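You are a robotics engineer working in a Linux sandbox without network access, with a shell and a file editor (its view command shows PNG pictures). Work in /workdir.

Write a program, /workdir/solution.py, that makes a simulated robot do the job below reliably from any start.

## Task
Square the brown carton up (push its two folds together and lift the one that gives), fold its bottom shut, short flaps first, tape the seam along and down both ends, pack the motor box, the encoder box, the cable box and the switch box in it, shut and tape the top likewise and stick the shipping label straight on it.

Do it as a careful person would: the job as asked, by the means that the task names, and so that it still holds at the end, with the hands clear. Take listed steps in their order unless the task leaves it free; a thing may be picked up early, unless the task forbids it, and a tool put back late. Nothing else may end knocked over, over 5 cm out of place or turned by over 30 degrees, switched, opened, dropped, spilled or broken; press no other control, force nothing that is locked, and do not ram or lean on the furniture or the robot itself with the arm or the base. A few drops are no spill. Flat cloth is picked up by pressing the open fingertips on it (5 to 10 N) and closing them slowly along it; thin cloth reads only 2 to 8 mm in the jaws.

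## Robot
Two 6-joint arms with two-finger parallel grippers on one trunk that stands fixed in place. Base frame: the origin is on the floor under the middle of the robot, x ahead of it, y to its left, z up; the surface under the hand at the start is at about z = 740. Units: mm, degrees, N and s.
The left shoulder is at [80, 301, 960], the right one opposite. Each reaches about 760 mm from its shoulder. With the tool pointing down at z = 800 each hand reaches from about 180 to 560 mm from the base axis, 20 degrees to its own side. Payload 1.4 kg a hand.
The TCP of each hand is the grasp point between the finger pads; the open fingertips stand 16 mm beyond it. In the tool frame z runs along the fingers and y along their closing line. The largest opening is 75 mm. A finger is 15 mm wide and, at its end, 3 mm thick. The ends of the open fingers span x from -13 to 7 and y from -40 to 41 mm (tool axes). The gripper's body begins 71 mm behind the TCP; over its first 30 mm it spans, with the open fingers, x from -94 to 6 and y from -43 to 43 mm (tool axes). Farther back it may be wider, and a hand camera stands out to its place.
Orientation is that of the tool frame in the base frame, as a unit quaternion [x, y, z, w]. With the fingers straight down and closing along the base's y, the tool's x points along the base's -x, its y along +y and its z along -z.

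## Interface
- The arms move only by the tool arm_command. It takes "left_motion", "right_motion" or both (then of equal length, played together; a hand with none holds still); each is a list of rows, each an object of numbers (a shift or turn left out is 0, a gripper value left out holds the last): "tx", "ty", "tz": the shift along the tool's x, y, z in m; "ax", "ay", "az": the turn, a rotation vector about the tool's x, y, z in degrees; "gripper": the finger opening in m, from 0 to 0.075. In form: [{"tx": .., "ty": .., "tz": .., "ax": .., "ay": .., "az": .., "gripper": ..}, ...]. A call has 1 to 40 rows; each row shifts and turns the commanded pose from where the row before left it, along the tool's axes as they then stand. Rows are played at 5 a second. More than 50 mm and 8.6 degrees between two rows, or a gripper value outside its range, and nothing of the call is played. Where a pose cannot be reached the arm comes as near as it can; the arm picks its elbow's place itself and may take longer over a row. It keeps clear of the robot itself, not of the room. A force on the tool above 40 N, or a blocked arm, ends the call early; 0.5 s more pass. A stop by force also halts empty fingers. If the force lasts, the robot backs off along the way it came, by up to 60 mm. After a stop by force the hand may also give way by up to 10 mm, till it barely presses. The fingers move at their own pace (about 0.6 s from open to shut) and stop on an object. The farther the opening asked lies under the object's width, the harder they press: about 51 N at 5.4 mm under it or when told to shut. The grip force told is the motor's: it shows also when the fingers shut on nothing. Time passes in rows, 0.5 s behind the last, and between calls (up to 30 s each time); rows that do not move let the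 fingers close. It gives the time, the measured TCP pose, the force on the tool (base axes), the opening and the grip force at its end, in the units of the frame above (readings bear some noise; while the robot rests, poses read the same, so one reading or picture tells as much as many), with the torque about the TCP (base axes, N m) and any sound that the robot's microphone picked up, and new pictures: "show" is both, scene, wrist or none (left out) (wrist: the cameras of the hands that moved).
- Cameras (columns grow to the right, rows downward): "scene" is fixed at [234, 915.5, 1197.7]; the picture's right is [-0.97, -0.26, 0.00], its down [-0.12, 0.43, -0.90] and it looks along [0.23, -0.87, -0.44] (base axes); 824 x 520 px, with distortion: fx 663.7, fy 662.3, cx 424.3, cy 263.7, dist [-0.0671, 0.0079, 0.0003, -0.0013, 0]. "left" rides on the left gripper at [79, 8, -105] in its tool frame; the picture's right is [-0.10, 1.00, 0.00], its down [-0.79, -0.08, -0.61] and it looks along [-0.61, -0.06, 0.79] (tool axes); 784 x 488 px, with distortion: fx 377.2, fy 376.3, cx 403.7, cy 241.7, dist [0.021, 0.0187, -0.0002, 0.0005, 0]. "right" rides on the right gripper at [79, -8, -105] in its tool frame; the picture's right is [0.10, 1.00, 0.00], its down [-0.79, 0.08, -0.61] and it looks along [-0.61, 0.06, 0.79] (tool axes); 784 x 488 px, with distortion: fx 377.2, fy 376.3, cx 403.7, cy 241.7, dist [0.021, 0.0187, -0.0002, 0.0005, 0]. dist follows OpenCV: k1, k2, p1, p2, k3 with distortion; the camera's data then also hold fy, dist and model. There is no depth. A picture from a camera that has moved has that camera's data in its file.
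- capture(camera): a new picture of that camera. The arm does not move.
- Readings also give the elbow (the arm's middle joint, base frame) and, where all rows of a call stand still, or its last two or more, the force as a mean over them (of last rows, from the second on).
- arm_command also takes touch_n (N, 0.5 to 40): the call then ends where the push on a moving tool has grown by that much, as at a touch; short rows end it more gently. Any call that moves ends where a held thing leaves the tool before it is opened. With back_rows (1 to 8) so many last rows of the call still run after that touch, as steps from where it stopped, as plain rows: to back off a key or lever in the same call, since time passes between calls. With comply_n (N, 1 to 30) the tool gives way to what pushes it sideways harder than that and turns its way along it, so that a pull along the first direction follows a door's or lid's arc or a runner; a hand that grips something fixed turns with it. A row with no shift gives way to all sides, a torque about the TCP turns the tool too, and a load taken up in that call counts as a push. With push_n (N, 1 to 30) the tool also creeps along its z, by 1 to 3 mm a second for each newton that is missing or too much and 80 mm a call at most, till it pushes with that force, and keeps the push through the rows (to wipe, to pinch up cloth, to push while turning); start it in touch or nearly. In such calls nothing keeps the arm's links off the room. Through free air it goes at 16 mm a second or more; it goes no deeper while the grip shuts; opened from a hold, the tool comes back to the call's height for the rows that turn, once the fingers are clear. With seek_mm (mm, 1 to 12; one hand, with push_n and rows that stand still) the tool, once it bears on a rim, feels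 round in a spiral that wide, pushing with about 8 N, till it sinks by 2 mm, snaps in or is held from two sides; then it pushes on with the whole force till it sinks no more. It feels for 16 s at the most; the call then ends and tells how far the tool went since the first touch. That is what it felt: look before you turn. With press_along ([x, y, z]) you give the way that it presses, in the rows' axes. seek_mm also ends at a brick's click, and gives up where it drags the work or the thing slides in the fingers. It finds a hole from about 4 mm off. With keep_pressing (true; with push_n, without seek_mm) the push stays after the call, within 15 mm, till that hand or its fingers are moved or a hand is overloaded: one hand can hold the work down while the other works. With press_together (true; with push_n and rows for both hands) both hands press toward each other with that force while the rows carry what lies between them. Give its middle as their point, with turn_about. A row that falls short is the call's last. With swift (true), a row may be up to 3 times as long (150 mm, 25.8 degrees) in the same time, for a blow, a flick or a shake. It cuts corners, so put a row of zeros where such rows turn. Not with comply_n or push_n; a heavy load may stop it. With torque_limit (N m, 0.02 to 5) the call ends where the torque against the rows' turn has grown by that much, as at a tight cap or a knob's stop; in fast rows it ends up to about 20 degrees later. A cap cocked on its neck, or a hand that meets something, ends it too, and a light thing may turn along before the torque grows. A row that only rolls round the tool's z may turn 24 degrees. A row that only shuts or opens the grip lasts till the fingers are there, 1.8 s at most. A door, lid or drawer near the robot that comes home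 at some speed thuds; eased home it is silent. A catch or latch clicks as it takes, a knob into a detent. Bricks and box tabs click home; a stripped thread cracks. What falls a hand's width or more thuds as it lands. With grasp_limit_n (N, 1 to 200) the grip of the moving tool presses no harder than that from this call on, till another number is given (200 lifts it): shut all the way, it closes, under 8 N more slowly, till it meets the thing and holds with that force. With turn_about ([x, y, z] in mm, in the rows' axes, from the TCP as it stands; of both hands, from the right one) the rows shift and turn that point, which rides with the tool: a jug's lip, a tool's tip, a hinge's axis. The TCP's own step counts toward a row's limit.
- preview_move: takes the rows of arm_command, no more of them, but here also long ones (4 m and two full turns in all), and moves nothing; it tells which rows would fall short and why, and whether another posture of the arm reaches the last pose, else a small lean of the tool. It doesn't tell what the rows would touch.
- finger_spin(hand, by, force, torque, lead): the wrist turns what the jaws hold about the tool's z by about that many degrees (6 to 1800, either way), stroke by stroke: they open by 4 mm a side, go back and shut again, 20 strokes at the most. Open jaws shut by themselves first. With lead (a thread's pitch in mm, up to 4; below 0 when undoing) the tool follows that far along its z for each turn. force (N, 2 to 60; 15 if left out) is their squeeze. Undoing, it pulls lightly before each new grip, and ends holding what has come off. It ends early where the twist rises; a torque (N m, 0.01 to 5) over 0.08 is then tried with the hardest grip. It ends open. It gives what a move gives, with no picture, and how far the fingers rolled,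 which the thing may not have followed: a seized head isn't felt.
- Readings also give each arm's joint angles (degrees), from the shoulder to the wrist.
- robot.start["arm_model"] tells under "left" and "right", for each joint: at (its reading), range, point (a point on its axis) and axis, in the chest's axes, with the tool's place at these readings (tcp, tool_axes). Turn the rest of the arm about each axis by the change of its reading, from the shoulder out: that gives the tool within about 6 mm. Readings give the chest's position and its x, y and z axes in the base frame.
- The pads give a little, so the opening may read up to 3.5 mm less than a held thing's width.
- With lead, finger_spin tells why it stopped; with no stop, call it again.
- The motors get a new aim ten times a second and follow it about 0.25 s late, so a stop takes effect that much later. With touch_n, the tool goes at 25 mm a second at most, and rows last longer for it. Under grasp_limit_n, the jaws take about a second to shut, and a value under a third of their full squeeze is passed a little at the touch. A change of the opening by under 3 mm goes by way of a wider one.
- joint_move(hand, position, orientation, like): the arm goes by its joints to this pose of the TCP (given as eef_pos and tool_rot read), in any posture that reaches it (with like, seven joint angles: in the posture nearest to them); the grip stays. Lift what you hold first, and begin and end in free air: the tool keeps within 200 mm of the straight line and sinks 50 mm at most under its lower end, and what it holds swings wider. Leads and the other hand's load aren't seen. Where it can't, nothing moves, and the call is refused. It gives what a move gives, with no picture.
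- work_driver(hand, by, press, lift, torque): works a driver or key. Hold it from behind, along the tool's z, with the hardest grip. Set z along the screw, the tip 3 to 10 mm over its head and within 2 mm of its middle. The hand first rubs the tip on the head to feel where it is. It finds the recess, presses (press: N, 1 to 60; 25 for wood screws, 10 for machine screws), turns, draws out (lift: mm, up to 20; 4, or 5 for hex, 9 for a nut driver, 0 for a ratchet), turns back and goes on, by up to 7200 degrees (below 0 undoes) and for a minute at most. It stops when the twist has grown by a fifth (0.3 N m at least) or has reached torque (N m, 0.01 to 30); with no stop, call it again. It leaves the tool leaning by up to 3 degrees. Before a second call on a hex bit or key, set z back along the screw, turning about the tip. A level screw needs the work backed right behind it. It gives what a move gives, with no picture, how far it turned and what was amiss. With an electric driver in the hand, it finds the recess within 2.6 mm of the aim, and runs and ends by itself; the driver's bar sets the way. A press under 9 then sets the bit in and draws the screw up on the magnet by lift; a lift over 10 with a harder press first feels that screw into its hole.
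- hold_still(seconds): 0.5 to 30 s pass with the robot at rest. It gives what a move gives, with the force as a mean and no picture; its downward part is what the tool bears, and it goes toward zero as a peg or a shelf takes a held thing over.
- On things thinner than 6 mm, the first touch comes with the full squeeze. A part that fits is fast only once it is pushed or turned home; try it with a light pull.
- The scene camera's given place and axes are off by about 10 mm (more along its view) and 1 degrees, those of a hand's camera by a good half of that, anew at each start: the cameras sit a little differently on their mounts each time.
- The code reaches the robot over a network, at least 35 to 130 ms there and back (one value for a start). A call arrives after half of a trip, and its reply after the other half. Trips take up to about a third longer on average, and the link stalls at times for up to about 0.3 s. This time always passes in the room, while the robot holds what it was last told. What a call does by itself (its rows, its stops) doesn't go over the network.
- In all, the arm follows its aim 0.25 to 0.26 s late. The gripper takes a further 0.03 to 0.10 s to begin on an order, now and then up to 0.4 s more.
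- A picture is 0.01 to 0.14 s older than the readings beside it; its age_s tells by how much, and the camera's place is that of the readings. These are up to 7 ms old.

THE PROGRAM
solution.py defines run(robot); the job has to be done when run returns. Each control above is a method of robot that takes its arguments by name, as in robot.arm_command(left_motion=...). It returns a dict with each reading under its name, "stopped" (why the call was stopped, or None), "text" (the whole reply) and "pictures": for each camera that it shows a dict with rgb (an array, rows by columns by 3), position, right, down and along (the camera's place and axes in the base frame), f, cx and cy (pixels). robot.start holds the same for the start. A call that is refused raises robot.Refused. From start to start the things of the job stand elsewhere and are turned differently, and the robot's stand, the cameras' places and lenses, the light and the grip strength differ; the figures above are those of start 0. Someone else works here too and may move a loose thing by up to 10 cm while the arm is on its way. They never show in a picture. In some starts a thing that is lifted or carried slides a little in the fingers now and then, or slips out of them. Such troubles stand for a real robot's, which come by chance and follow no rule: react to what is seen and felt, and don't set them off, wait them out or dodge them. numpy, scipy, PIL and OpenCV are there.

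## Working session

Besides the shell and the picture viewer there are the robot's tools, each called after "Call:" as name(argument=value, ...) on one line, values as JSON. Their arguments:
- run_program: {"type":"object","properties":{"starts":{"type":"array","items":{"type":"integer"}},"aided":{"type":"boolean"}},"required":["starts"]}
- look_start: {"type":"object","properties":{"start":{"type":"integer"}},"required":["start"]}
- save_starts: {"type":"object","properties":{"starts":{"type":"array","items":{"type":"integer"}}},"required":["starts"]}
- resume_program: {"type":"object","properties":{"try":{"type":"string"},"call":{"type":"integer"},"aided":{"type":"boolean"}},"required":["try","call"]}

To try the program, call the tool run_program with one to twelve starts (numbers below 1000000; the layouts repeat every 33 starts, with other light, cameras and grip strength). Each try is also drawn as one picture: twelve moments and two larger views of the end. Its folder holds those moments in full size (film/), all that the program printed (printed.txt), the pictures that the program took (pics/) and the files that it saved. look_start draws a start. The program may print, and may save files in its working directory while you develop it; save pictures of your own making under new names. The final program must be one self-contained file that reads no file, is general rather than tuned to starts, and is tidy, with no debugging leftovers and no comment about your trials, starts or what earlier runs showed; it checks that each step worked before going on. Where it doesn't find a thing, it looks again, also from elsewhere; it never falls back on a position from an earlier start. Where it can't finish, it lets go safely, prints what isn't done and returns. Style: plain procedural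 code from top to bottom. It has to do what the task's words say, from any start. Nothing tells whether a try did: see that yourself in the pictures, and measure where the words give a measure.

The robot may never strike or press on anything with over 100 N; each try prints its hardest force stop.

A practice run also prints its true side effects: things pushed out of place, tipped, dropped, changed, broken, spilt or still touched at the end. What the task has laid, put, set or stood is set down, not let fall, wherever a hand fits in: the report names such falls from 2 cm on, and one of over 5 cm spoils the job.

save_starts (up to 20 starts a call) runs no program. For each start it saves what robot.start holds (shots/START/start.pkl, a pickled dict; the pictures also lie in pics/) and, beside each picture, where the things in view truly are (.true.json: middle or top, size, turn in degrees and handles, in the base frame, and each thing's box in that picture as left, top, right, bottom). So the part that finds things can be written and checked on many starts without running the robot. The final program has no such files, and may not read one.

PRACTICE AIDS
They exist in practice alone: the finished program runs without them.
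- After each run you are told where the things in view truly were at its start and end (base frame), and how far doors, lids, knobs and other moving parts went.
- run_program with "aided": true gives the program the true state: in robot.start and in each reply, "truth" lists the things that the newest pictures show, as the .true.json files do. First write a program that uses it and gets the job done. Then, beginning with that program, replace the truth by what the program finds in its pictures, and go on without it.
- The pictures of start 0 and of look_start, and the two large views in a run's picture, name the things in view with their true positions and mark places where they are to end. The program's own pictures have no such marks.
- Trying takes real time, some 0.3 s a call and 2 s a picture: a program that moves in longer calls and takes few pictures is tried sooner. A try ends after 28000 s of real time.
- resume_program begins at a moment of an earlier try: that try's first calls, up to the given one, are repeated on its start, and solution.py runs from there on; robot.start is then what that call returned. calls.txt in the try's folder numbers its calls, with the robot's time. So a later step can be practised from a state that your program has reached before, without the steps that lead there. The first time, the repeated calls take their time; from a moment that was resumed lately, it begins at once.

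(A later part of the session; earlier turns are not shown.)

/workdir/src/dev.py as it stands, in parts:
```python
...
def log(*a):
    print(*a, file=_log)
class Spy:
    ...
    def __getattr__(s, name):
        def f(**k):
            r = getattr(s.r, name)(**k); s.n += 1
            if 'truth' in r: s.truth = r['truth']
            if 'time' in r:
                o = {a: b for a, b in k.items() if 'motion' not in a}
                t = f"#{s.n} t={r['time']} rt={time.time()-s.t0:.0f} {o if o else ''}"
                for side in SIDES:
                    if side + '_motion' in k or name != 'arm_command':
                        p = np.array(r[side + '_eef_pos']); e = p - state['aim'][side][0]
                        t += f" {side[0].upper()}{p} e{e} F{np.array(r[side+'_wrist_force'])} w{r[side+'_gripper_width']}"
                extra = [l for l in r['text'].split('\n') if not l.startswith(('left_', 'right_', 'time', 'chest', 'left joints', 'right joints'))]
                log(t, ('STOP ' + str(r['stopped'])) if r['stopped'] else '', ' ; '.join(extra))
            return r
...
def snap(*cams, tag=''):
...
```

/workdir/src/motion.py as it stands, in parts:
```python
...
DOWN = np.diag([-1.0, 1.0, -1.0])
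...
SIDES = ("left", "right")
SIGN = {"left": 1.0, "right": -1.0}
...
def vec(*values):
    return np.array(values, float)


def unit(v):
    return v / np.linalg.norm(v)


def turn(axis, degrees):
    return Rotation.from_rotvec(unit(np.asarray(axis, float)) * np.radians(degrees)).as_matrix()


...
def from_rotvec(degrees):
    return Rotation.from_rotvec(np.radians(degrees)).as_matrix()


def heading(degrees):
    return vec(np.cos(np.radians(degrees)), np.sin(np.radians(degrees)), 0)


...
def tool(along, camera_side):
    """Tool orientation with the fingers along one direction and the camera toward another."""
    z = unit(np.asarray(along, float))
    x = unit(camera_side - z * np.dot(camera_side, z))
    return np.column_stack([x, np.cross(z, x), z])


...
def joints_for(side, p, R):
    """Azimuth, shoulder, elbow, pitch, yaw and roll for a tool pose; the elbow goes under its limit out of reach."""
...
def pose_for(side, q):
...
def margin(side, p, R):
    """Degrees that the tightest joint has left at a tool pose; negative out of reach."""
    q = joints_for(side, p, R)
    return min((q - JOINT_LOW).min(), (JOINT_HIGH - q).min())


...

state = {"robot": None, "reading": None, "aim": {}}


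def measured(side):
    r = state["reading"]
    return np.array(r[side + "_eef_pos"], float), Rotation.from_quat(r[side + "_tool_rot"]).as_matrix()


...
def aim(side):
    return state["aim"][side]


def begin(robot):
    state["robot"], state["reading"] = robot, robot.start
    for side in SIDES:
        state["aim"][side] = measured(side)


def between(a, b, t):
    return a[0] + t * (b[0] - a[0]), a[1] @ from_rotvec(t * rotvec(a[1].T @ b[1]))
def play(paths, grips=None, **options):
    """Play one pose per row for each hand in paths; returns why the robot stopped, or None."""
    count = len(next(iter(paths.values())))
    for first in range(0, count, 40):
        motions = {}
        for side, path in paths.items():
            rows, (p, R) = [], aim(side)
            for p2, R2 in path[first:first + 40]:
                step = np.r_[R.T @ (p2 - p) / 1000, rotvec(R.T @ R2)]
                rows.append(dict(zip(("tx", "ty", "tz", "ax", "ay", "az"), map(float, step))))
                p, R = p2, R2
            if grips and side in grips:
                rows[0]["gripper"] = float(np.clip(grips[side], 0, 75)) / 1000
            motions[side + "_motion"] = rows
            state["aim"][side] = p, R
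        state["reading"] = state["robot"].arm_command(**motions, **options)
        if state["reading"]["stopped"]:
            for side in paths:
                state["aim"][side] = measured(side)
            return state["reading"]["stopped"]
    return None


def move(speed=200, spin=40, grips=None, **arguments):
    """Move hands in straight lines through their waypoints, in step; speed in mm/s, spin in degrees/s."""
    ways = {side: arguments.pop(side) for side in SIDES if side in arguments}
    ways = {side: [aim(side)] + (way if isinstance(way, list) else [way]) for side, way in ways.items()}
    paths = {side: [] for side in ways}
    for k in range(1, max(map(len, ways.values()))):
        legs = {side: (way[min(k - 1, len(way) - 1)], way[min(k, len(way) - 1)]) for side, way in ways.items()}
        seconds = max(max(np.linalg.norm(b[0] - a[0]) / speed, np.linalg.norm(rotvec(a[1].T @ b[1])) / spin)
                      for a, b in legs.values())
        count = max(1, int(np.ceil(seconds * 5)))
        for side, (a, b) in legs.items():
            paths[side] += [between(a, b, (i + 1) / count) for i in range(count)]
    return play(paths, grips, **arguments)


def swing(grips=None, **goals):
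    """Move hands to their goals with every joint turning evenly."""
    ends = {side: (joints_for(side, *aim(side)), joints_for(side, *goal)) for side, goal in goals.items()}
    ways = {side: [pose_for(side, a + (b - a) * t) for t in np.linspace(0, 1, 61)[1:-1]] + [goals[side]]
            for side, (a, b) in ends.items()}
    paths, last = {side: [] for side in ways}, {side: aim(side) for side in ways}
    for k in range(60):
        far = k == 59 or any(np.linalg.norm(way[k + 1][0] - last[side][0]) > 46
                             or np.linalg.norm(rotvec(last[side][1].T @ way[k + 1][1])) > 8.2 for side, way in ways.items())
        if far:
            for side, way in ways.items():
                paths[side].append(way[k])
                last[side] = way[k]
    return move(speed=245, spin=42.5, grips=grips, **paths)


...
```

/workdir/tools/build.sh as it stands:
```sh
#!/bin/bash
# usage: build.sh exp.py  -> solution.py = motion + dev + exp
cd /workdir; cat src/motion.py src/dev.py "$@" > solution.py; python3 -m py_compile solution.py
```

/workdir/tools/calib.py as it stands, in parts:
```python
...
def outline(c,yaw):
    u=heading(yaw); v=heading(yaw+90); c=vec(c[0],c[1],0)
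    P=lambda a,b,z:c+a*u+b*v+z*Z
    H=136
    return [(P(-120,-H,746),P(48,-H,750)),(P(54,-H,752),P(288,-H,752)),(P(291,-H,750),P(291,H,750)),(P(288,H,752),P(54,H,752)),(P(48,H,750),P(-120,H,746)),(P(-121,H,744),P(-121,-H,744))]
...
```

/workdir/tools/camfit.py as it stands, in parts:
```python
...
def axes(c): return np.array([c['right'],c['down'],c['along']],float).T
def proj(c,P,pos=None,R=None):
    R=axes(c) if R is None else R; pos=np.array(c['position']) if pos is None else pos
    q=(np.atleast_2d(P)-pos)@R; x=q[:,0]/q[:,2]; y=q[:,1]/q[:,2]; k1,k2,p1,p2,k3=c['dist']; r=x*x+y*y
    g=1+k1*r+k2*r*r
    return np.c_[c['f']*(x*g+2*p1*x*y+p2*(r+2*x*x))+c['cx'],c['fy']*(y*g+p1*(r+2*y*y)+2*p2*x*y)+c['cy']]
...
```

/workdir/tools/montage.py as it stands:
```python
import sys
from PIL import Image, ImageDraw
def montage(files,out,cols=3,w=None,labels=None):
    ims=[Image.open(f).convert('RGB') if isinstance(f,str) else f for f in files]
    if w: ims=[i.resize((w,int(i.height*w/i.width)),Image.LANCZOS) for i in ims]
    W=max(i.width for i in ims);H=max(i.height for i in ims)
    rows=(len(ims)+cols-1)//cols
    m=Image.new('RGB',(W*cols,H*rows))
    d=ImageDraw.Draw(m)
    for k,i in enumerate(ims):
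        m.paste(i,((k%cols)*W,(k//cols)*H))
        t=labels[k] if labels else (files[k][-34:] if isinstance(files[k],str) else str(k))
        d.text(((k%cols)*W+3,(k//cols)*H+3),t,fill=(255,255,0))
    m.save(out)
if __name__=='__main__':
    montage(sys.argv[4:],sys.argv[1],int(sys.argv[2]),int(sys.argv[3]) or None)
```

```bash
cd /workdir; ls runs; for r in runs/*_start4 runs/*_start8; do python3 tools/calib.py $r; tail -2 $r/log.txt; done;  python3 tools/montage.py /tmp/a.png 4 400 /tmp/fit_s0*.png /tmp/fit_s1[0-6].png
```

```text
003_start0
004_start0
005_start4
005_start8
s01 r q [  33.    2.   96.   60.    2. -105.] 97 0.5 rot base [ 3.3 -1.5  2.7] tool [ 3.6 -1.9 -1.9] tcp [-7.6 -3.5 -5.2] tool [-3.6  8.9  1.7]
s02 r q [ 65.  -8. 135.  22. -30. -82.] 56 0.0 rot base [1.6 0.7 2.7] tool [ 1.5 -2.7 -0.9] tcp [-7.1 -3.  -6.4] tool [-4.6  8.9 -0.4]
s03 r q [ 40.  -3.  96.  65.  -5. -80.] 58 0.5 rot base [ 3.4 -1.7  2.4] tool [ 3.1 -2.9 -1.3] tcp [-12.7  -2.3  -8.2] tool [-4.2 14.4  2.8]
s04 r q [ 25.  12.  91.  63.  14. -65.] 79 0.5 rot base [ 3.8 -2.3  2.1] tool [ 1.7 -4.  -2.3] tcp [-7.5 -6.  -2.7] tool [ 6.2  7.8 -0.2]
s05 r q [ 74.  -1. 106.  61. -37. -64.] 58 0.5 rot base [2.1 3.  1.9] tool [-0.3 -4.1 -0.1] tcp [-4.7 -6.9 -7.3] tool [-0.7 10.8  2.6]
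s06 r q [ 72.  -6. 139.  19. -37. -53.] 54 0.3 rot base [0.9 1.  2.3] tool [-0.2 -2.5 -0.8] tcp [-10.4   5.5 -10.5] tool [-10.5  11.7   1. ]
s07 r q [ 69.   6. 114.  44. -33. -13.] 82 0.3 rot base [0.9 0.5 1.2] tool [-0.8 -1.3 -0.4] tcp [-12.5  18.1 -15.6] tool [-13.3  22.7   5.6]
s08 r q [18. 27. 78. 70. 27.  1.] 86 0.5 rot base [ 2.  -4.8 -0. ] tool [-0.4 -4.7 -2.3] tcp [-19.9  13.3   7.1] tool [14.3 20.4  1.3]
s09 r q [19. 15. 79. 78. 25. 25.] 90 0.6 rot base [ 4.3 -3.2  1.8] tool [-4.4 -1.8 -3.1] tcp [-2.3 -2.9  0.3] tool [ 2.1 -2.6 -1.5]
s10 r q [ 46.   5. 101.  54.  -2.  39.] 85 0.5 rot base [ 2.3 -2.9  1.7] tool [-2.5 -2.8 -1.7] tcp [-21.2  13.3  -5.3] tool [20.7 14.8  2.3]
s11 r q [ 52. -15. 116.  51.  -5.  60.] 87 0.4 rot base [ 2.7 -1.4  2.8] tool [-3.6 -0.  -2. ] tcp [-12.9   4.8   2.3] tool [12.4  4.  -5.2]
s12 r q [ 19. -15. 139.  21.  28.  63.] 77 0.1 rot base [ 2.1 -5.1  2.7] tool [-4.3 -0.1 -4.4] tcp [-13.5  -0.6   3.9] tool [11.3 -3.8 -7.4]
s13 r q [ 31. -30. 144.  23.  15. 106.] 76 0.1 rot base [ 0.4 -4.   1. ] tool [-3.   0.3 -2.8] tcp [-17.9  15.   12.4] tool [24.8 -4.1 -8.1]
s14 r q [ 46.  13.  88.  60.  -2. 109.] 68 0.5 rot base [ 1.6 -1.9  1.1] tool [-2.3  0.9 -1. ] tcp [-11.3  17.7   4.5] tool [21.2 -1.  -3.4]
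s15 l q [-29. -35. 153.  17. -12. -99.] 81 0.4 rot base [ -2.3 -21.9  -8.4] tool [17.1  2.7 16. ] tcp [ -42.6   58.1 -117.8] tool [-58.3 121.3  30.8]
s16 l q [-56.   8. 105.  51.  19. -79.] 78 0.2 rot base [ 0.2 -1.5 -2.4] tool [ 1.3 -0.9  2.4] tcp [-1.8  2.7 -6. ] tool [2.4 4.5 4.5]
s17 l q [-59.  13.  98.  57.  22. -48.] 84 0.5 rot base [ 1.8 -1.1  0.3] tool [-2.  -0.8  0.5] tcp [  2.7 -19.1  -7.7] tool [ -2.5 -19.1   7.6]
s18 l q [-41. -26. 127.  49.  -1. -38.] 70 0.5 rot base [ 0.7 -1.2 -2.1] tool [ 0.2 -0.4  2.4] tcp [ 7.4 -5.8  2.9] tool [-7.9 -5.5  2.2]
s19 l q [ -2.  -9. 130.  42. -39. -19.] 62 0.2 rot base [ 0.5 -2.7 -1.6] tool [ 0.2 -1.   3. ] tcp [0.5 2.2 3.1] tool [-1.3 -0.4 -3.6]
s20 l q [-43.   2.  94.  68.   4. -13.] 70 0.5 rot base [ 0.1 -0.4 -2.5] tool [ 0.4 -0.3  2.5] tcp [12.3 -9.5 -0.6] tool [-14.6  -2.1   4.7]
s21 l q [-59.  -6. 124.  40.  22.  -9.] 72 0.5 rot base [-1.   1.1 -4.1] tool [ 3.1 -1.   2.9] tcp [14.4 15.5  5.1] tool [-0.2 21.8  1.3]
s22 l q [ 20.  18. 116.  64. -56.  -2.] 69 0.4 rot base [-0.4 -3.3 -2.8] tool [0.5 0.9 4.2] tcp [-0.5 41.1  4.6] tool [-11.8  14.3 -37. ]
s23 l q [ 18.  20.  99.  81. -49.  12.] 74 0.5 rot base [-0.5 -2.9 -2.5] tool [0.5 0.3 3.8] tcp [ 3.  40.4  9.4] tool [ -7.6  16.2 -37.6]
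s24 l q [-34.  21.  74.  78.  -3.  16.] 61 0.6 rot base [-1.5  0.1 -3.3] tool [ 1.5 -1.1  3.2] tcp [17.9 -5.1 -8.7] tool [-13.9  10.8  10.6]
s25 l q [-81.  21.  93.  76.  44.  18.] 51 0.5 rot base [ 0.6  1.7 -1. ] tool [ 1.2 -0.6  1.5] tcp [ 1.6 -6.2 -0.9] tool [-5.9  2.6  0.4]
s26 l q [ -7.  13.  95.  68. -29.  39.] 83 0.5 rot base [-1.5 -1.9 -3.3] tool [ 1.  -1.2  3.7] tcp [17.3 -3.1 -8.3] tool [-10.5  13.6   9. ]
s27 l q [ -3.  14.  98.  64. -32.  65.] 93 0.5 rot base [-0.2 -2.4 -2. ] tool [-0.8 -0.6  2.9] tcp [  6.2 -10.2   0.6] tool [-10.5   2.5   5.2]
s28 l q [-30.  10.  86.  71.  -3.  72.] 71 0.5 rot base [-0.7 -0.3 -2.4] tool [-0.1 -1.2  2.3] tcp [  6.9 -11.3  -5.6] tool [-8.8  7.7  8.4]
#57 t=61.0 rt=97  L[ 387.8  151.9 1016.2] e[ 1.   1.8 -2.7] F[-3.1  2.6 -3.1] w75.1  
snap s28_cal_left call 58
s01 r q [  25.   -3.  101.   60.    5. -113.] 111 0.4 rot base [-0.6  0.7  2.3] tool [-0.8 -1.  -2.2] tcp [ -1.6 -11.4   1.1] tool [ 6.4  8.6 -4.2]
s02 r q [ 31.  -9. 101.  65.  -2. -88.] 104 0.5 rot base [0.4 0.2 2. ] tool [-0.  -1.2 -1.7] tcp [ -3.  -16.3  -7.5] tool [12.8 12.6  3. ]
s03 r q [ 58. -19. 144.  23. -27. -88.] 61 0.4 rot base [-0.5  0.1  2.3] tool [ 0.4 -1.1 -2. ] tcp [  2.6 -19.1  -7.5] tool [12.3 16.1  4. ]
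s04 r q [ 35.  18.  71.  81.  -4. -82.] 91 0.6 rot base [0.9 0.5 2.2] tool [ 0.  -1.4 -2. ] tcp [ -2.6 -17.5  -3.2] tool [14.3 10.8  1.8]
s05 r q [ 17.   9.  94.  64.  16. -73.] 91 0.5 rot base [ 0.6 -0.1  1.9] tool [-0.5 -0.8 -1.7] tcp [ -3.9 -17.3  -1.9] tool [16.8  4.3 -4.1]
s06 r q [ 71. -12. 116.  60. -37. -68.] 70 0.5 rot base [0.3 0.7 3. ] tool [ 0.9 -2.  -2.1] tcp [  9.3 -25.4  -4.8] tool [21.1 14.7  9.5]
s07 r q [ 66.  13.  84.  81. -29. -20.] 82 0.5 rot base [-5.5 -5.7 -1.8] tool [5.9 5.6 0. ] tcp [-31.   46.6 -27.2] tool [-46.4  41.4   1.7]
s08 r q [ 65.  -4. 125.  41. -32. -18.] 93 0.4 rot base [-3.6 -2.4 -0.3] tool [ 2.9  2.5 -1.9] tcp [-43.3  -8.8  12.9] tool [ 13.8  25.3 -35.9]
s09 r q [11. 25. 81. 73. 28. -7.] 93 0.5 rot base [-2.4 -1.2  0.2] tool [ 2.6 -0.2 -0.6] tcp [-10.5   6.4  12.4] tool [ 7.1 14.2 -7.2]
s10 r q [11. 12. 81. 81. 26. 16.] 83 0.5 rot base [1.9 1.3 3.3] tool [-1.7  2.7 -2.4] tcp [ 24.4 -20.7 -10.6] tool [-26.  -21.5   0.1]
s11 r q [ 39.  -3. 109.  54.   0.  33.] 84 0.4 rot base [-2.8 -1.4  0.6] tool [ 2.6 -0.8 -1.7] tcp [-11.8   4.1   3. ] tool [10.   6.2 -5.1]
s12 r q [ 43. -23. 121.  54.  -1.  52.] 90 0.5 rot base [-1.5  0.6  2.3] tool [ 0.8  1.2 -2.4] tcp [ 11.7 -12.9   4.3] tool [-14.9  -9.3  -3.6]
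s13 r q [ 41.   6.  96.  58.  -1. 104.] 74 0.4 rot base [-2.8 -0.4  0.9] tool [ 1.  -2.2 -1.7] tcp [ 6.  -5.9 -5.8] tool [-8.4  0.7  5.8]
s14 r q [ 24. -40. 141.  37.  16. 113.] 82 0.5 rot base [-1.2 -2.7  2.2] tool [-1.1  0.2 -3.5] tcp [-35.6 -13.    6.1] tool [  0.3 -26.7 -27.5]
s15 l q [-63.  24.  84.  63.  23. -52.] 82 0.4 rot base [ 2.2 -0.6  2.6] tool [-3.2 -0.  -1.5] tcp [ -6.4 -10.1  -8.6] tool [  7.5 -11.7   4.8]
s16 l q [-11.   0. 130.  24. -40. -49.] 67 0.1 rot base [-0.8  2.  -0.6] tool [-0.2  2.  -1.1] tcp [-10.   27.1   8.9] tool [ -0.8  13.9 -26.8]
s17 l q [-14.  -9. 131.  33. -35. -32.] 78 0.1 rot base [-2.8  4.5 -3.2] tool [ 2.   5.7 -1. ] tcp [-9.  86.2 23.7] tool [-12.2  49.2 -74.2]
s18 l q [-49.  10.  86.  70.   6. -19.] 72 0.4 rot base [0.8 2.5 0.3] tool [ 0.5  2.6 -0.5] tcp [10.7  7.5 -1.3] tool [-5.  11.8  2.9]
s19 l q [-63.   4. 114.  42.  24. -14.] 71 0.2 rot base [ 0.7  2.2 -0. ] tool [1.1 2.  0.2] tcp [ 9.3 16.2 -0. ] tool [ 5.6 17.5  3.2]
s20 l q [ -7.  40.  70.  78. -43.  -2.] 63 0.5 rot base [ 0.4  2.4 -0.2] tool [-0.2  1.9 -1.4] tcp [4.7 4.1 4.7] tool [-3.5 -0.3 -7. ]
s21 l q [-77.  11. 115.  44.  42.  24.] 52 0.4 rot base [1.6 0.3 1.3] tool [0.6 2.  0.1] tcp [ 7.3  6.  -4.3] tool [6.1 1.6 8.2]
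s22 l q [-81.  22.  93.  68.  44.  27.] 54 0.3 rot base [2.1 0.6 2.2] tool [ 1.7  2.6 -0. ] tcp [6.1 3.5 5.6] tool [6.4 6.3 0.7]
s23 l q [-11.  15.  98.  59. -31.  55.] 95 0.2 rot base [1.1 2.3 0.5] tool [ 1.2  1.6 -1.7] tcp [ 0.3  2.4 -2.2] tool [2.9 1.5 0.6]
s24 l q [-37.  16.  78.  72.  -1.  65.] 84 0.6 rot base [3.1 2.1 1.5] tool [ 2.5  2.9 -1.3] tcp [ 4.6 -6.8  0.1] tool [-5.5  5.8  1.8]
s25 l q [-47.  15.  70.  79.  11.  89.] 75 0.5 rot base [3.  0.4 1.9] tool [ 2.6  2.3 -0.8] tcp [ 0.5 -9.4 -5.9] tool [-7.5  5.2  6.3]
s26 l q [-26. -15. 128.  34. -12. 104.] 77 0.1 rot base [1.3 1.3 1.8] tool [ 1.8  1.1 -1.5] tcp [-1.2  0.3 -8.7] tool [-0.3 -5.9  6.5]
s27 l q [-33.  15.  83.  65.  -6. 112.] 81 0.4 rot base [2.6 0.5 1.7] tool [ 2.5  1.5 -1.3] tcp [-0.9 -0.8 -2.1] tool [-1.3 -0.5  2. ]
s28 l q [-14.  -6. 128.  30. -28. 114.] 82 0.3 rot base [1.2 1.7 1.7] tool [ 1.7  0.8 -1.9] tcp [-1.9  2.  -6.9] tool [ 1.3 -6.3  3.7]
#57 t=65.3 rt=97  L[399.  174.9 936.6] e[ 0.1 -0.  -0.6] F[ 2.1 -1.   1.1] w75.0  
snap s28_cal_left call 58
```

```bash
cd /workdir; cat > tools/calib2.py <<'E'
from calib import *
def load(run,side):
    V=[]
    for f in sorted(glob.glob(run+f'/s*_cal_{side}.pkl')):
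        d=pickle.load(open(f,'rb')); rgb=cv2.imread(f[:-4]+'.png')[...,::-1]
        p=np.array(d['reading'][side+'_eef_pos']); R=Rotation.from_quat(d['reading'][side+'_tool_rot']).as_matrix()
        g=gaussian_filter(rgb.astype(float),(0.8,0.8,0))+8
        V.append(dict(c=d['cam'],q=joints_for(side,p,R),p=p,R=R,s=np.clip(np.log(g[...,0]/g[...,2]),0.2,0.9),lum=g.mean(2),rgb=rgb,mp=R.T@(d['cam']['position']-p),mR=R.T@axes(d['cam'])))
    return V
def torque(side,q):
    s=lambda a:np.sin(np.radians(a)); th=q[1]+q[2]+q[3]; c=np.cos(np.radians(q[4]))
    t4=0.6*s(th)*(0.074+0.08*c); t3=t4+1.3*0.25*s(q[1]+q[2]-13.75); t2=t3+2.3*0.264*s(q[1]); t5=-0.6*0.08*s(q[4])*np.cos(np.radians(th))
    return vec(0,t2,t3,t4,t5,0)
def true_tool(side,v,x,mode):
    dq=x[:6].copy()
    if 'g' in mode: dq=dq+torque(side,v['q'])*np.r_[0,x[15:19],0]
    p,R=pose_for(side,v['q']+dq)
    if 'r' in mode: p=v['p']
    if 'b' in mode: p=p+x[12:15]
    return p,R
def cam(side,v,x,mode):
    p,R=true_tool(side,v,x,mode)
    return p+R@(v['mp']+x[6:9]),R@from_rotvec(x[9:12])@v['mR']
def solve(run,side,c0,mode,x=None,draw=False):
    V=load(run,side); segs=outline(c0,-90); P=[];D=[]
    for a,b in segs:
        for t in np.linspace(0.04,0.96,25): P.append(a+t*(b-a)); D.append(unit(b-a))
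    P=np.array(P);D=np.array(D); N=np.cross(D,Z); x=np.zeros(22) if x is None else x
    sig=np.r_[[2]*6,[4]*3,[.5]*3,[10]*3,[3,3,10,10],3,3,3]
    ends=np.abs(D[:,0])>0.9
    shape=lambda x:P+N*np.where(ends,x[19],x[20])[:,None]
    for rng in [40,25,12,8,5,4]:
        obs=[]
        for v in V:
            c=v['c']; C=cam(side,v,x,mode); Q=shape(x)
            u=proj(c,Q,*C); t=proj(c,Q+D,*C)-u; n=np.c_[t[:,1],-t[:,0]]; n/=np.linalg.norm(n,axis=1)[:,None]
            n*=np.sign(((proj(c,Q+N,*C)-u)*n).sum(1))[:,None]
            k=np.arange(-rng-3,rng+3.1,0.25); S=u[:,None]+k[None,:,None]*n[:,None]
            s=map_coordinates(v['s'],[S[...,1],S[...,0]],order=1,cval=np.nan); L=map_coordinates(v['lum'],[S[...,1],S[...,0]],order=1,cval=np.nan)
            g=s[:,:-12]-s[:,12:]; g[~(L[:,12:]>65)]=0; g=np.nan_to_num(g); j=g.argmax(1); ok=(g.max(1)>0.2)
            obs.append((ok,(u+k[j+6][:,None]*n)[ok],n[ok]))
        f=lambda x:[((proj(v['c'],shape(x)[ok],*cam(side,v,x,mode))-q)*n).sum(1) for v,(ok,q,n) in zip(V,obs)]
        r=least_squares(lambda x:np.r_[np.concatenate(f(x)),x/sig],x,loss='cauchy',f_scale=max(1,rng/6),max_nfev=12); x=r.x
    print(run[-6:],side,mode,'med',np.array([np.median(abs(e)) for e in f(x)]),'\n    dq',x[:6],'mount',x[6:12],'base',x[12:15],'flex',x[15:19],'shape',x[19:21])
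    print('    tcp err',*[(true_tool(side,v,x,mode)[0]-v['p']).round() for v in V[::3]])
    return x
if __name__=='__main__':
  for run,c0 in [('runs/005_start4',(430,105)),('runs/005_start8',(430,55))]:
    for side in SIDES:
        for mode in ['','r','bg']: solve(run,side,c0,mode)
E
time python3 tools/calib2.py
```

```text
start4 left  med [0.5 0.5 0.5 0.5 0.5 0.8 0.5 0.4 1.  0.9 0.5 0.8 0.9 0.6] 
    dq [ 0.3 -0.2  0.5 -1.1 -0.6  2.5] mount [-19.3  -5.1  36.9  -0.6  -0.1   0.1] base [-0.  0. -0.] flex [ 0. -0.  0.  0.] shape [-18.4 -11. ]
    tcp err [-1. -0.  0.] [ 2. -0. -1.] [ 2. -0. -0.] [ 4. -0. -1.] [ 4.  1. -1.]
start4 left r med [0.5 0.4 0.7 0.5 0.5 0.8 0.5 0.5 1.  0.8 1.7 0.8 0.7 0.7] 
    dq [ 0.4 -0.4 -0.4 -0.4 -0.6  2.5] mount [-20.   -4.5  35.8  -0.8   0.1   0.1] base [-0.  0. -0.] flex [-0.  0. -0. -0.] shape [-17.3  -9.9]
    tcp err [0. 0. 0.] [0. 0. 0.] [0. 0. 0.] [0. 0. 0.] [0. 0. 0.]
start4 left bg med [0.4 0.5 0.5 0.5 0.4 0.7 0.4 0.4 0.8 0.8 0.8 0.7 0.7 0.6] 
    dq [ 0.1 -1.4  1.2 -2.  -0.6  2.4] mount [-10.5  -4.1  15.   -0.5  -0.1   0.1] base [ 3.1 -1.4  1.8] flex [ 1.5  1.2 10.5 -4.6] shape [-6.5 -3.7]
    tcp err [-1. -0. -1.] [ 2.  0. -1.] [ 3.  1. -1.] [ 5. -2. -2.] [ 5. -1. -1.]
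start4 right  med [1.  0.6 1.7 0.7 0.9 0.3 0.5 1.1 0.8 0.5 0.7 0.5 1.6 1.4] 
    dq [-0.8  1.5 -1.  -1.5  2.9 -2. ] mount [10.2  6.8 -4.  -0.1 -1.2 -0.2] base [-0. -0.  0.] flex [-0.  0.  0. -0.] shape [ 0.3 -0.2]
    tcp err [ 9. 10. -2.] [10.  8. -3.] [ 2. 10. -7.] [ 5.  9. -1.] [3. 6. 6.]
start4 right r med [0.7 0.7 1.2 1.7 2.6 1.5 2.2 1.  1.5 0.5 0.6 0.5 0.4 0.8] 
    dq [-1.7 -0.7 -0.7 -0.7  3.3 -3.4] mount [-13.7   0.8  26.5  -0.6   0.2  -0.1] base [-0.  0. -0.] flex [0. 0. 0. 0.] shape [-15.6  -8.5]
    tcp err [0. 0. 0.] [0. 0. 0.] [0. 0. 0.] [0. 0. 0.] [0. 0. 0.]
start4 right bg med [0.8 0.5 1.1 0.7 0.4 0.9 0.3 0.5 0.7 0.5 0.5 0.3 0.5 0.7] 
    dq [-1.4 -2.   2.6 -3.2  2.9 -3. ] mount [-3.7  4.8 12.2 -0.1 -0.  -0.2] base [-10.3  -3.6   0.1] flex [ 0.9 -2.1  6.2 -8.5] shape [-4.4 -2.4]
    tcp err [-6. -1.  5.] [-4. -2.  3.] [-8. -2. -3.] [-7. -3.  3.] [-13.  -4.   7.]
start8 left  med [0.5 0.6 0.4 0.2 0.5 0.6 0.5 1.6 0.4 0.9 1.  0.9 1.  0.6] 
    dq [ 1.4 -0.2  0.8  0.7  0.3  0.2] mount [-1.  -1.2 -6.4  0.3  0.9  0.1] base [0. 0. 0.] flex [ 0. -0. -0.  0.] shape [-7.   1.9]
    tcp err [ 6. 12. -3.] [ 3. 11. -3.] [ 6. 11. -2.] [ 1. 12. -3.] [ 1. 13. -5.]
start8 left r med [0.5 0.8 0.2 0.5 1.2 2.5 0.8 2.5 0.3 0.9 1.3 1.  1.  1. ] 
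    dq [ 1.   0.6  0.6  0.6  0.7 -0. ] mount [ 1.6  1.6 -0.9  0.7  0.5 -0. ] base [ 0.  0. -0.] flex [-0.  0.  0. -0.] shape [1.5 0.3]
    tcp err [0. 0. 0.] [0. 0. 0.] [0. 0. 0.] [0. 0. 0.] [0. 0. 0.]
start8 left bg med [0.5 0.3 0.5 0.3 0.3 0.5 0.5 0.6 0.4 0.8 1.3 0.5 0.7 0.3] 
    dq [ 0.5 -0.4  1.5  0.2  0.2 -0.7] mount [-0.8 -4.8 -1.   0.   0.8  0. ] base [ 7.1 -2.4  5.6] flex [ 0.8 -1.4 16.2 -6. ] shape [0.6 1.3]
    tcp err [7. 5. 0.] [5. 4. 1.] [8. 6. 1.] [ 4.  5. -0.] [ 4.  6. -2.]
start8 right  med [0.7 0.8 0.7 0.7 1.  1.2 0.5 0.8 0.8 1.  0.8 0.5 0.8 0.9] 
    dq [-0.5 -1.3  1.4  0.3 -0.6 -2.5] mount [-4.7  6.7  6.4  0.6 -0.3 -0.1] base [ 0.  0. -0.] flex [-0. -0. -0.  0.] shape [-5.1 -2. ]
    tcp err [-4. -6. -1.] [-2. -8.  2.] [ 2. -9.  3.] [-6. -7. -1.] [-4. -9. -2.]
start8 right r med [1.3 0.7 0.9 0.7 0.5 1.6 1.5 0.3 2.5 1.7 0.5 1.  1.2 1.7] 
    dq [-0.4  0.5  0.5  0.5 -1.  -2.3] mount [ 3.2  4.8  9.8  0.5 -1.3 -0. ] base [-0.  0. -0.] flex [ 0.  0. -0.  0.] shape [-6.9 -3.7]
    tcp err [0. 0. 0.] [0. 0. 0.] [0. 0. 0.] [0. 0. 0.] [0. 0. 0.]
start8 right bg med [0.7 0.7 0.7 0.8 0.9 0.5 0.5 0.7 0.7 0.7 0.7 0.5 0.5 0.8] 
    dq [ 0.9 -0.4  1.1  0.4 -0.4 -1.2] mount [-0.9  9.   6.9  0.7 -0.6 -0.1] base [  7.5 -10.3   6.3] flex [ 0.1 -1.4 12.3 -6.5] shape [-1.7 -0.6]
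    tcp err [ 1. -8.  4.] [ 2. -8.  6.] [  4. -11.   7.] [ 1. -9.  5.] [ -1. -11.   3.]
real	0m34.729s
user	1m1.514s
sys	0m0.471s
```

```bash
cd /workdir; python3 - <<'E'
import re
s=open('tools/calib2.py').read()
s=s.replace("r=least_squares(lambda x:np.r_[np.concatenate(f(x)),x/sig],x,loss='cauchy',f_scale=max(1,rng/6),max_nfev=12); x=r.x",
"""for it in range(3):
            w=1/np.sqrt(1+(np.concatenate(f(x))/max(1,rng/6))**2)
            r=least_squares(lambda x:np.r_[np.concatenate(f(x))*w/2,x/sig],x,max_nfev=4); x=r.x""")
s=s.replace("[3,3,10,10],3,3,3]","[1,1,3,3],.5,.5,3]").replace("['','r','bg']","['','g','rb','bg']")
open('tools/calib2.py','w').write(s)
E
time OMP_NUM_THREADS=1 python3 tools/calib2.py
```

```text
start4 left  med [0.5 0.5 0.5 0.5 0.3 1.  0.4 0.5 1.2 0.7 0.8 0.8 0.8 0.5] 
    dq [ 0.2  0.1  0.3 -1.2 -0.6  2.5] mount [-6.2 -2.6  3.6 -0.4 -0.1  0.2] base [0. 0. 0.] flex [ 0. -0. -0.  0.] shape [-0.2  0.3]
    tcp err [ 0. -1.  0.] [ 2. -1. -1.] [ 2. -2. -1.] [ 5. -1. -2.] [ 5.  0. -2.]
start4 left g med [0.3 0.5 0.5 0.5 0.3 1.  0.3 0.8 1.  0.8 0.5 0.7 0.7 0.5] 
    dq [ 0.2 -0.6  0.6 -1.7 -0.6  2.5] mount [-6.7 -2.8  3.1 -0.4 -0.   0.2] base [0. 0. 0.] flex [0.7 0.9 4.4 1.2] shape [-0.2  0.3]
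    tcp err [-2. -0. -1.] [ 1. -0. -2.] [ 2. -0. -2.] [ 4. -1. -3.] [ 5. -0. -2.]
start4 left rb med [0.4 0.5 0.5 0.3 0.5 0.8 0.3 0.8 0.7 0.8 0.5 0.7 0.8 0.5] 
    dq [ 0.3 -0.4 -0.4 -0.4 -0.7  2.7] mount [-7.  -1.1  1.6 -0.4  0.   0.2] base [ 1.7 -0.  -4. ] flex [ 0. -0.  0.  0.] shape [-0.4  0.6]
    tcp err [ 2. -0. -4.] [ 2. -0. -4.] [ 2. -0. -4.] [ 2. -0. -4.] [ 2. -0. -4.]
start4 left bg med [0.3 0.5 0.6 0.5 0.3 1.  0.3 0.5 1.  0.7 0.7 0.7 0.7 0.5] 
    dq [-0.2 -0.7  0.6 -1.6 -0.6  2.1] mount [-6.3 -3.1  2.1 -0.4 -0.1  0.2] base [ 4.2  2.2 -1. ] flex [1.  1.  4.7 0.4] shape [-0.2  0.3]
    tcp err [ 1.  1. -2.] [ 3.  1. -2.] [ 4.  1. -3.] [ 6. -1. -4.] [ 7. -0. -3.]
start4 right  med [1.1 0.5 1.8 1.  1.  0.3 0.5 1.  1.  0.5 0.8 0.6 1.6 1.6] 
    dq [-0.8  1.3 -0.8 -1.6  2.9 -1.9] mount [ 8.3  5.9 -4.3 -0.2 -0.9 -0.3] base [0. 0. 0.] flex [-0.  0.  0.  0.] shape [-0.1 -0.2]
    tcp err [ 8.  9. -2.] [10.  8. -3.] [ 2.  9. -7.] [ 5.  8. -1.] [2. 6. 6.]
start4 right g med [0.8 0.5 1.  1.  0.9 1.  0.5 0.7 1.1 0.7 0.7 0.3 0.5 1. ] 
    dq [-1.  -1.9  2.3 -3.2  3.  -2.3] mount [ 1.1  4.2 -3.7 -0.2 -0.2 -0.3] base [-0.  0.  0.] flex [ 1.7  0.3 -1.6 -6.9] shape [-0.2 -0.1]
    tcp err [ 2.  5. -2.] [ 4.  4. -3.] [-1.  1. -8.] [-0.  2. -2.] [-5.  1.  2.]
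start4 right rb med [1.3 0.9 1.9 0.9 0.8 1.4 1.2 1.2 1.2 0.5 0.5 0.5 0.5 2.3] 
    dq [-2.4 -1.2 -1.2 -1.2  3.2 -4.2] mount [-3.1  0.8 -4.3 -0.4  0.3 -0.3] base [-7.9 -0.2 -7.4] flex [-0.  0. -0.  0.] shape [-0.3  0.1]
    tcp err [-8. -0. -7.] [-8. -0. -7.] [-8. -0. -7.] [-8. -0. -7.] [-8. -0. -7.]
start4 right bg med [0.7 0.4 1.  1.  1.  0.9 0.3 0.5 0.9 0.5 0.5 0.3 0.5 0.7] 
    dq [-1.3 -1.8  2.2 -3.2  3.  -2.8] mount [-0.2  4.   0.5 -0.2 -0.1 -0.3] base [-7.9 -2.6 -2.4] flex [ 1.  -0.6 -0.3 -1.6] shape [-0.2  0.1]
    tcp err [-4.  1.  0.] [-1.  0. -1.] [-6. -1. -7.] [-5. -1. -1.] [-10.  -2.   3.]
start8 left  med [0.8 0.8 0.2 0.5 0.5 1.  0.6 1.8 0.3 0.9 1.2 1.4 1.3 0.7] 
    dq [ 0.9 -0.5  0.9  0.6  0.2 -0.2] mount [-4.2 -1.4 -0.8  0.3  1.1  0. ] base [0. 0. 0.] flex [-0.  0.  0.  0.] shape [-0.5  0.9]
    tcp err [ 3.  9. -1.] [ 1.  8. -1.] [ 3.  9. -0.] [-1.  9. -1.] [-1. 10. -2.]
start8 left g med [0.8 0.5 0.5 0.5 0.3 0.5 0.3 1.  0.4 0.8 1.2 0.6 1.  0.3] 
    dq [ 0.8  0.6  0.   0.7  0.3 -0.5] mount [-3.6 -3.4 -0.1  0.1  1.   0.1] base [-0. -0. -0.] flex [-0.5 -0.2  3.1  6.7] shape [-0.3  0.5]
    tcp err [ 4.  6. -2.] [ 2.  6. -2.] [ 4.  6. -1.] [ 0.  7. -3.] [ 1.  8. -4.]
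start8 left rb med [0.5 0.8 0.3 0.5 0.8 2.1 0.5 2.  0.5 1.2 1.7 1.3 1.  1.3] 
    dq [ 0.2  0.7  0.7  0.7  0.5 -0.9] mount [-1.1 -1.4  2.1  0.5  0.7 -0. ] base [4.8 3.  1. ] flex [ 0. -0. -0. -0.] shape [-0. -0.]
    tcp err [5. 3. 1.] [5. 3. 1.] [5. 3. 1.] [5. 3. 1.] [5. 3. 1.]
start8 left bg med [0.5 0.5 0.6 0.3 0.4 0.6 0.2 1.  0.4 0.8 1.3 0.6 0.7 0.3] 
    dq [ 0.6  0.5  0.5  0.4  0.2 -0.7] mount [-2.5 -3.5 -0.5  0.1  0.8  0.1] base [ 5.2 -1.8  3.9] flex [-0.   0.4  4.6  0.5] shape [-0.2  0.3]
    tcp err [ 7.  5. -2.] [ 5.  4. -2.] [ 7.  5. -0.] [ 4.  4. -2.] [ 4.  5. -4.]
start8 right  med [0.8 0.8 0.5 0.7 1.  1.2 0.5 0.8 0.8 0.9 0.8 0.5 0.8 1. ] 
    dq [-0.5 -1.4  1.5  0.2 -0.6 -2.2] mount [ 0.6  6.1 -0.8  0.6 -0.6 -0.3] base [-0.  0. -0.] flex [-0. -0. -0.  0.] shape [-0.6  0.6]
    tcp err [-4. -7. -1.] [-2. -8.  2.] [ 2. -9.  3.] [-6. -7. -1.] [-4. -9. -2.]
start8 right g med [1.  0.7 0.5 1.  1.  1.  0.5 0.8 0.7 0.5 0.7 0.5 0.6 0.5] 
    dq [-0.4 -0.4  0.5  0.6 -0.6 -2.1] mount [ 2.8  6.5 -0.7  0.5 -0.8 -0.3] base [-0. -0.  0.] flex [-0.2  0.1  4.4  1.5] shape [-0.5  0.5]
    tcp err [-2. -5. -1.] [-1. -6.  1.] [ 3. -6.  3.] [-3. -6. -1.] [-2. -7. -2.]
start8 right rb med [0.8 1.  1.  1.  0.8 1.6 1.3 0.4 1.2 1.7 0.7 0.5 0.7 0.8] 
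    dq [ 0.9  0.6  0.6  0.6 -0.4 -0.9] mount [ 2.5  6.   1.4  0.5 -0.9 -0.2] base [ 5.5 -7.   2.9] flex [-0. -0. -0. -0.] shape [-0.3  0.2]
    tcp err [ 5. -7.  3.] [ 5. -7.  3.] [ 5. -7.  3.] [ 5. -7.  3.] [ 5. -7.  3.]
start8 right bg med [1.  0.7 0.8 0.8 0.8 0.8 0.5 0.7 0.7 0.7 0.8 0.5 0.5 0.5] 
    dq [ 0.8 -0.4  0.8  0.4 -0.5 -1.1] mount [ 1.1  6.  -1.5  0.4 -0.6 -0.3] base [ 7.5 -8.5  1.7] flex [0.  0.1 3.9 1.2] shape [-0.3  0.3]
    tcp err [ 2. -7. -1.] [ 3. -8.  1.] [  4. -11.   2.] [ 1. -8. -0.] [ -0. -10.  -2.]
real	1m5.691s
user	1m5.227s
sys	0m0.420s
```

```bash
cd /workdir; python3 - <<'E'
s=open('src/motion.py').read()
s=s.replace('''state = {"robot": None, "reading": None, "aim": {}}


def measured(side):
    r = state["reading"]
    return np.array(r[side + "_eef_pos"], float), Rotation.from_quat(r[side + "_tool_rot"]).as_matrix()
''','''state = {"robot": None, "reading": None, "aim": {}, "sent": {}, "offset": {}}


def read_pose(side):
    r = state["reading"]
    return np.array(r[side + "_eef_pos"], float), Rotation.from_quat(r[side + "_tool_rot"]).as_matrix()


def read_joints(side):
    a, s = state["reading"][side + "_joint angles"], SIGN[side]
    return vec(-s * a[0], a[1], a[3], a[4], s * (a[5] - 90), -s * a[6])


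def measured(side):
    """Where the tool truly is: the motors' readings, corrected by the calibrated joint offsets."""
    return pose_for(side, read_joints(side) + state["offset"][side])


def resync(side):
    state["aim"][side], state["sent"][side] = measured(side), read_pose(side)
''')
s=s.replace('''        state["aim"][side] = measured(side)


def between''','''        state["offset"][side] = np.zeros(6)
        resync(side)


def between''')
s=s.replace('''            rows, (p, R) = [], aim(side)
            for p2, R2 in path[first:first + 40]:
''','''            rows, (p, R) = [], state["sent"][side]
            for pose in path[first:first + 40]:
                p2, R2 = pose_for(side, joints_for(side, *pose) - state["offset"][side])
''')
s=s.replace('''            state["aim"][side] = p, R
''','''            state["aim"][side], state["sent"][side] = pose, (p, R)
''')
s=s.replace('''                state["aim"][side] = measured(side)
            return state''','''                resync(side)
            return state''')
s=s.replace("return move(speed=245, spin=42.5,","return move(speed=232, spin=40.5,").replace("> 46\n","> 45\n").replace("> 8.2 for","> 7.8 for").replace("speed=200, spin=40,","speed=200, spin=39,")
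s=s.replace('''    q = joints_for(side, p, R)
    return min(''','''    q = joints_for(side, p, R) - state["offset"][side]
    return min(''')
s=s.replace('"offset": {}}','"offset": {side: np.zeros(6) for side in SIDES}}')
open('src/motion.py','w').write(s)
s=open('src/dev.py').read()
s=s.replace("p = np.array(r[side + '_eef_pos']); e = p - state['aim'][side][0]","state['reading'] = r; p = measured(side)[0]; e = p - state['aim'][side][0]")
s+='''
OFF = {4: {'left': vec(0.2,0.1,0.3,-1.2,-0.6,2.5), 'right': vec(-1.0,0.6,0.2,-2.2,2.9,-2.1)}, 8: {'left': vec(0.9,-0.5,0.9,0.6,0.2,-0.2), 'right': vec(-0.5,-1.4,1.5,0.2,-0.6,-2.2)}}
def dev_begin(robot, start=4):
    begin(Spy(robot))
    for side in SIDES:
        state['offset'][side] = OFF[start][side]; resync(side)
def look_pose(side, target, dist, az, el, roll=0):
    d = np.cos(np.radians(el))*heading(az) - np.sin(np.radians(el))*Z
    R = tool(d, -Z*np.cos(np.radians(el)) - heading(az)*np.sin(np.radians(el)))
    R = turn(d, roll) @ R @ turn(Y, 22)
    cam = target - dist*d
    return cam - R @ vec(79, 8*SIGN[side], -105), R
def tilted(az, tilt, roll=0):
    """tool leaning from straight down toward azimuth az"""
    return turn(Z, az) @ turn(Y, -tilt) @ DOWN @ turn(Z, roll)
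'''
open('src/dev.py','w').write(s)
E
cat > exp/e3.py <<'E'
def run(robot):
    dev_begin(robot)
    for p, az, tilt in [((380,-350,960),0,0),((470,-350,900),0,0),((530,-340,850),0,-4),((430,-350,880),0,20),((560,-335,880),0,15),((470,-250,850),-60,20),((470,-450,850),50,20)]:
        g=(vec(*p),tilted(az,tilt)); m=margin('right',*g); log(p,m)
        if m>0: swing(right=g); snap('right',tag='gun')
E
tools/build.sh exp/e3.py
cat > tools/ortho.py <<'E'
from calib import *
OFF = {'left': (vec(0.2,0.1,0.3,-1.2,-0.6,2.5),vec(-6.2,-2.6,3.6,-0.4,-0.1,0.2)), 'right': (vec(-0.8,1.3,-0.8,-1.6,2.9,-1.9),vec(8.3,5.9,-4.3,-0.2,-0.9,-0.3))}
def truecam(f):
    d=pickle.load(open(f[:-4]+'.pkl','rb')); side=f[:-4].split('_')[-1]; c=d['cam']
    if side=='scene': return c,np.array(c['position']),axes(c)
    p=np.array(d['reading'][side+'_eef_pos']); R=Rotation.from_quat(d['reading'][side+'_tool_rot']).as_matrix()
    mp=R.T@(c['position']-p); mR=R.T@axes(c); dq,m=OFF[side]
    p,R=pose_for(side,joints_for(side,p,R)+dq)
    return c,p+R@(mp+m[:3]),R@from_rotvec(m[3:])@mR
def ortho(f,origin,ux,uy,xr,yr,scale=3,grid=20):
    c,pos,R=truecam(f); im=cv2.imread(f)
    xs=np.arange(xr[0],xr[1],1/scale); ys=np.arange(yr[1],yr[0],-1/scale); gx,gy=np.meshgrid(xs,ys)
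    u=proj(c,origin+gx.reshape(-1,1)*ux+gy.reshape(-1,1)*uy,pos,R).astype(np.float32)
    o=cv2.remap(im,u[:,0].reshape(gx.shape),u[:,1].reshape(gx.shape),cv2.INTER_CUBIC); o=(255*(o/255)**0.7).astype(np.uint8)
    for x in range(int(np.ceil(xr[0]/grid))*grid,xr[1],grid):
        cv2.putText(o,str(x),(int((x-xr[0])*scale)-8,o.shape[0]-4),0,0.35,(0,255,255))
        for y in range(int(np.ceil(yr[0]/grid))*grid,yr[1],grid):
            cv2.drawMarker(o,(int((x-xr[0])*scale),int((yr[1]-y)*scale)),(0,255,0),0,5); cv2.putText(o,str(y),(2,int((yr[1]-y)*scale)+4),0,0.35,(0,255,255))
    return o
E
```

```text
(no output)
```

Call:
run_program(starts=[4], aided=true)

```text
start 4: the program ran to its end; ended at 12 s after 12 calls; force stops 0; side effects: none; picture: runs/006_start4/film.png
truly, at the start (base frame, mm): brown carton middle [430.0, 105.0, 742.0], turned -90.0 degrees; motor box middle [492.0, 329.0, 760.0], turned -51.0 degrees; brown carton inside top [385.0, 105.0, 828.0], turned -90.0 degrees; encoder box middle [512.0, 459.0, 757.0], turned -89.0 degrees; cable box middle [634.0, 184.0, 754.0], turned -118.0 degrees; switch box middle [625.0, 440.0, 755.0], turned 146.0 degrees; shipping label middle [625.0, -335.0, 815.0], turned -90.0 degrees; tennis ball middle [360.0, 500.0, 777.0], turned -90.0 degrees; brown carton back bottom flap middle [336.0, -65.0, 752.0], turned to 0.0 degrees (shut 90.0, open 0.0); brown carton right bottom flap middle [340.0, -100.0, 745.0], turned to -0.0 degrees (shut 90.0, open 0.0); white dish middle [360.0, 500.0, 751.0], turned -90.0 degrees; brown carton back wall middle [430.0, -65.0, 752.0], turned to 178.0 degrees (shut 90.0, open 0.0); brown carton front bottom flap middle [336.0, 105.0, 742.0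], turned to 0.0 degrees (shut 90.0, open 0.0); brown carton right wall middle [430.0, -100.0, 745.0], turned to 2.0 degrees (shut 90.0, open 0.0); blue shorts middle [26.0, 643.0, 766.0], its own corners (two of the hem, then the upper outer ends) [[76.0, 628.0, 741.0], [-6.0, 598.0, 741.0], [-17.0, 655.0, 761.0], [-9.0, 674.0, 741.0]], the middle of its top edge [-56.0, 623.0, 759.0], 28% lying open; brown carton left bottom flap middle [340.0, 140.0, 749.0], turned to 0.0 degrees (shut 90.0, open 0.0)
truly, at the end (base frame, mm): brown carton middle [430.0, 105.0, 742.0], turned -90.0 degrees; motor box middle [492.0, 329.0, 760.0], turned -51.0 degrees; brown carton inside top [385.0, 105.0, 828.0], turned -90.0 degrees; encoder box middle [512.0, 459.0, 757.0], turned -89.0 degrees; cable box middle [634.0, 184.0, 754.0], turned -118.0 degrees; switch box middle [625.0, 440.0, 755.0], turned 146.0 degrees; shipping label middle [625.0, -335.0, 815.0], turned -90.0 degrees; red tape gun middle [394.0, -356.0, 769.0], turned 10.0 degrees; tennis ball middle [360.0, 500.0, 777.0], turned -90.0 degrees; label feeder middle [651.0, -335.0, 777.0], turned -90.0 degrees; white dish middle [360.0, 500.0, 751.0], turned -90.0 degrees; blue shorts middle [26.0, 643.0, 766.0], its own corners (two of the hem, then the upper outer ends) [[76.0, 628.0, 741.0], [-6.0, 598.0, 741.0], [-17.0, 655.0, 761.0], [-9.0, 674.0, 741.0]], the middle of its top edge [-56.0, 623.0, 759.0], 28% lying open; brown carton right wall middle [430.0, -100.0, 745.0], turned to 2.0 degrees (shut 90.0, open 0.0); brown carton right top flap middle [520.0, -100.0, 745.0], turned to -0.0 degrees (shut 90.0, open 0.0); brown carton right bottom flap middle [340.0, -100.0, 745.0], turned to -0.0 degrees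 (shut 90.0, open 0.0); brown carton back wall middle [430.0, -65.0, 752.0], turned to 178.0 degrees (shut 90.0, open 0.0)
truly, parts that move: brown carton back bottom flap turns from 90 (shut) to 0 (open) degrees: 0 at the start, 0 to 0 on the way, 0 at the end; brown carton right bottom flap turns from 90 (shut) to 0 (open) degrees: -0 at the start, -0 to -0 on the way, -0 at the end; brown carton back wall turns from 90 (shut) to 0 (open) degrees: 178 at the start, 178 to 178 on the way, 178 at the end; brown carton front bottom flap turns from 90 (shut) to 0 (open) degrees: 0 at the start, 0 to 0 on the way, 0 at the end; brown carton right wall turns from 90 (shut) to 0 (open) degrees: 2 at the start, 2 to 2 on the way, 2 at the end; brown carton left bottom flap turns from 90 (shut) to 0 (open) degrees: 0 at the start, 0 to 0 on the way, 0 at the end; brown carton right top flap turns from 90 (shut) to 0 (open) degrees: -0 at the start, -0 to -0 on the way, -0 at the end; brown carton back top flap turns from 90 (shut) to 0 (open) degrees: 0 at the start, 0 to 0 on the way, 0 at the end
```

```bash
cd /workdir; R=$(ls -d runs/* | tail -1); cut -c1-130 $R/log.txt | grep -v snap; python3 tools/montage.py /tmp/a.png 2 0 $R/s*.png
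```

```text
(380, -350, 960) 10.891394565371712
#1 t=2.4 rt=4  R[ 380.2 -346.7  957.6] e[ 0.2  3.3 -2.4] F[-2.4  0.3 -0.3] w75.1  
(470, -350, 900) 11.446904318849832
#3 t=3.8 rt=6  R[ 466.3 -350.   900.2] e[-3.7 -0.   0.2] F[-4.5  0.4 -1.2] w75.1  
(530, -340, 850) -11.375554667687584
(430, -350, 880) 50.60225509714925
#5 t=5.0 rt=9  R[ 429.7 -349.5  878.4] e[-0.3  0.5 -1.6] F[ 4.6 -0.1  0.3] w75.1  
(560, -335, 880) 23.895540771016357
#7 t=6.2 rt=12  R[ 559.1 -336.3  881.5] e[-0.9 -1.3  1.5] F[-5.8  0.8 -0.7] w75.1  
(470, -250, 850) 37.4787684488591
#9 t=8.7 rt=17  R[ 469.5 -250.7  847.6] e[-0.5 -0.7 -2.4] F[-0.7  0.5  0.6] w75.1  
(470, -450, 850) 32.912985252376416
#11 t=12.4 rt=24  R[ 469.4 -449.7  851.1] e[-0.6  0.3  1.1] F[-4.4  3.1 -0.4] w75.1  
```

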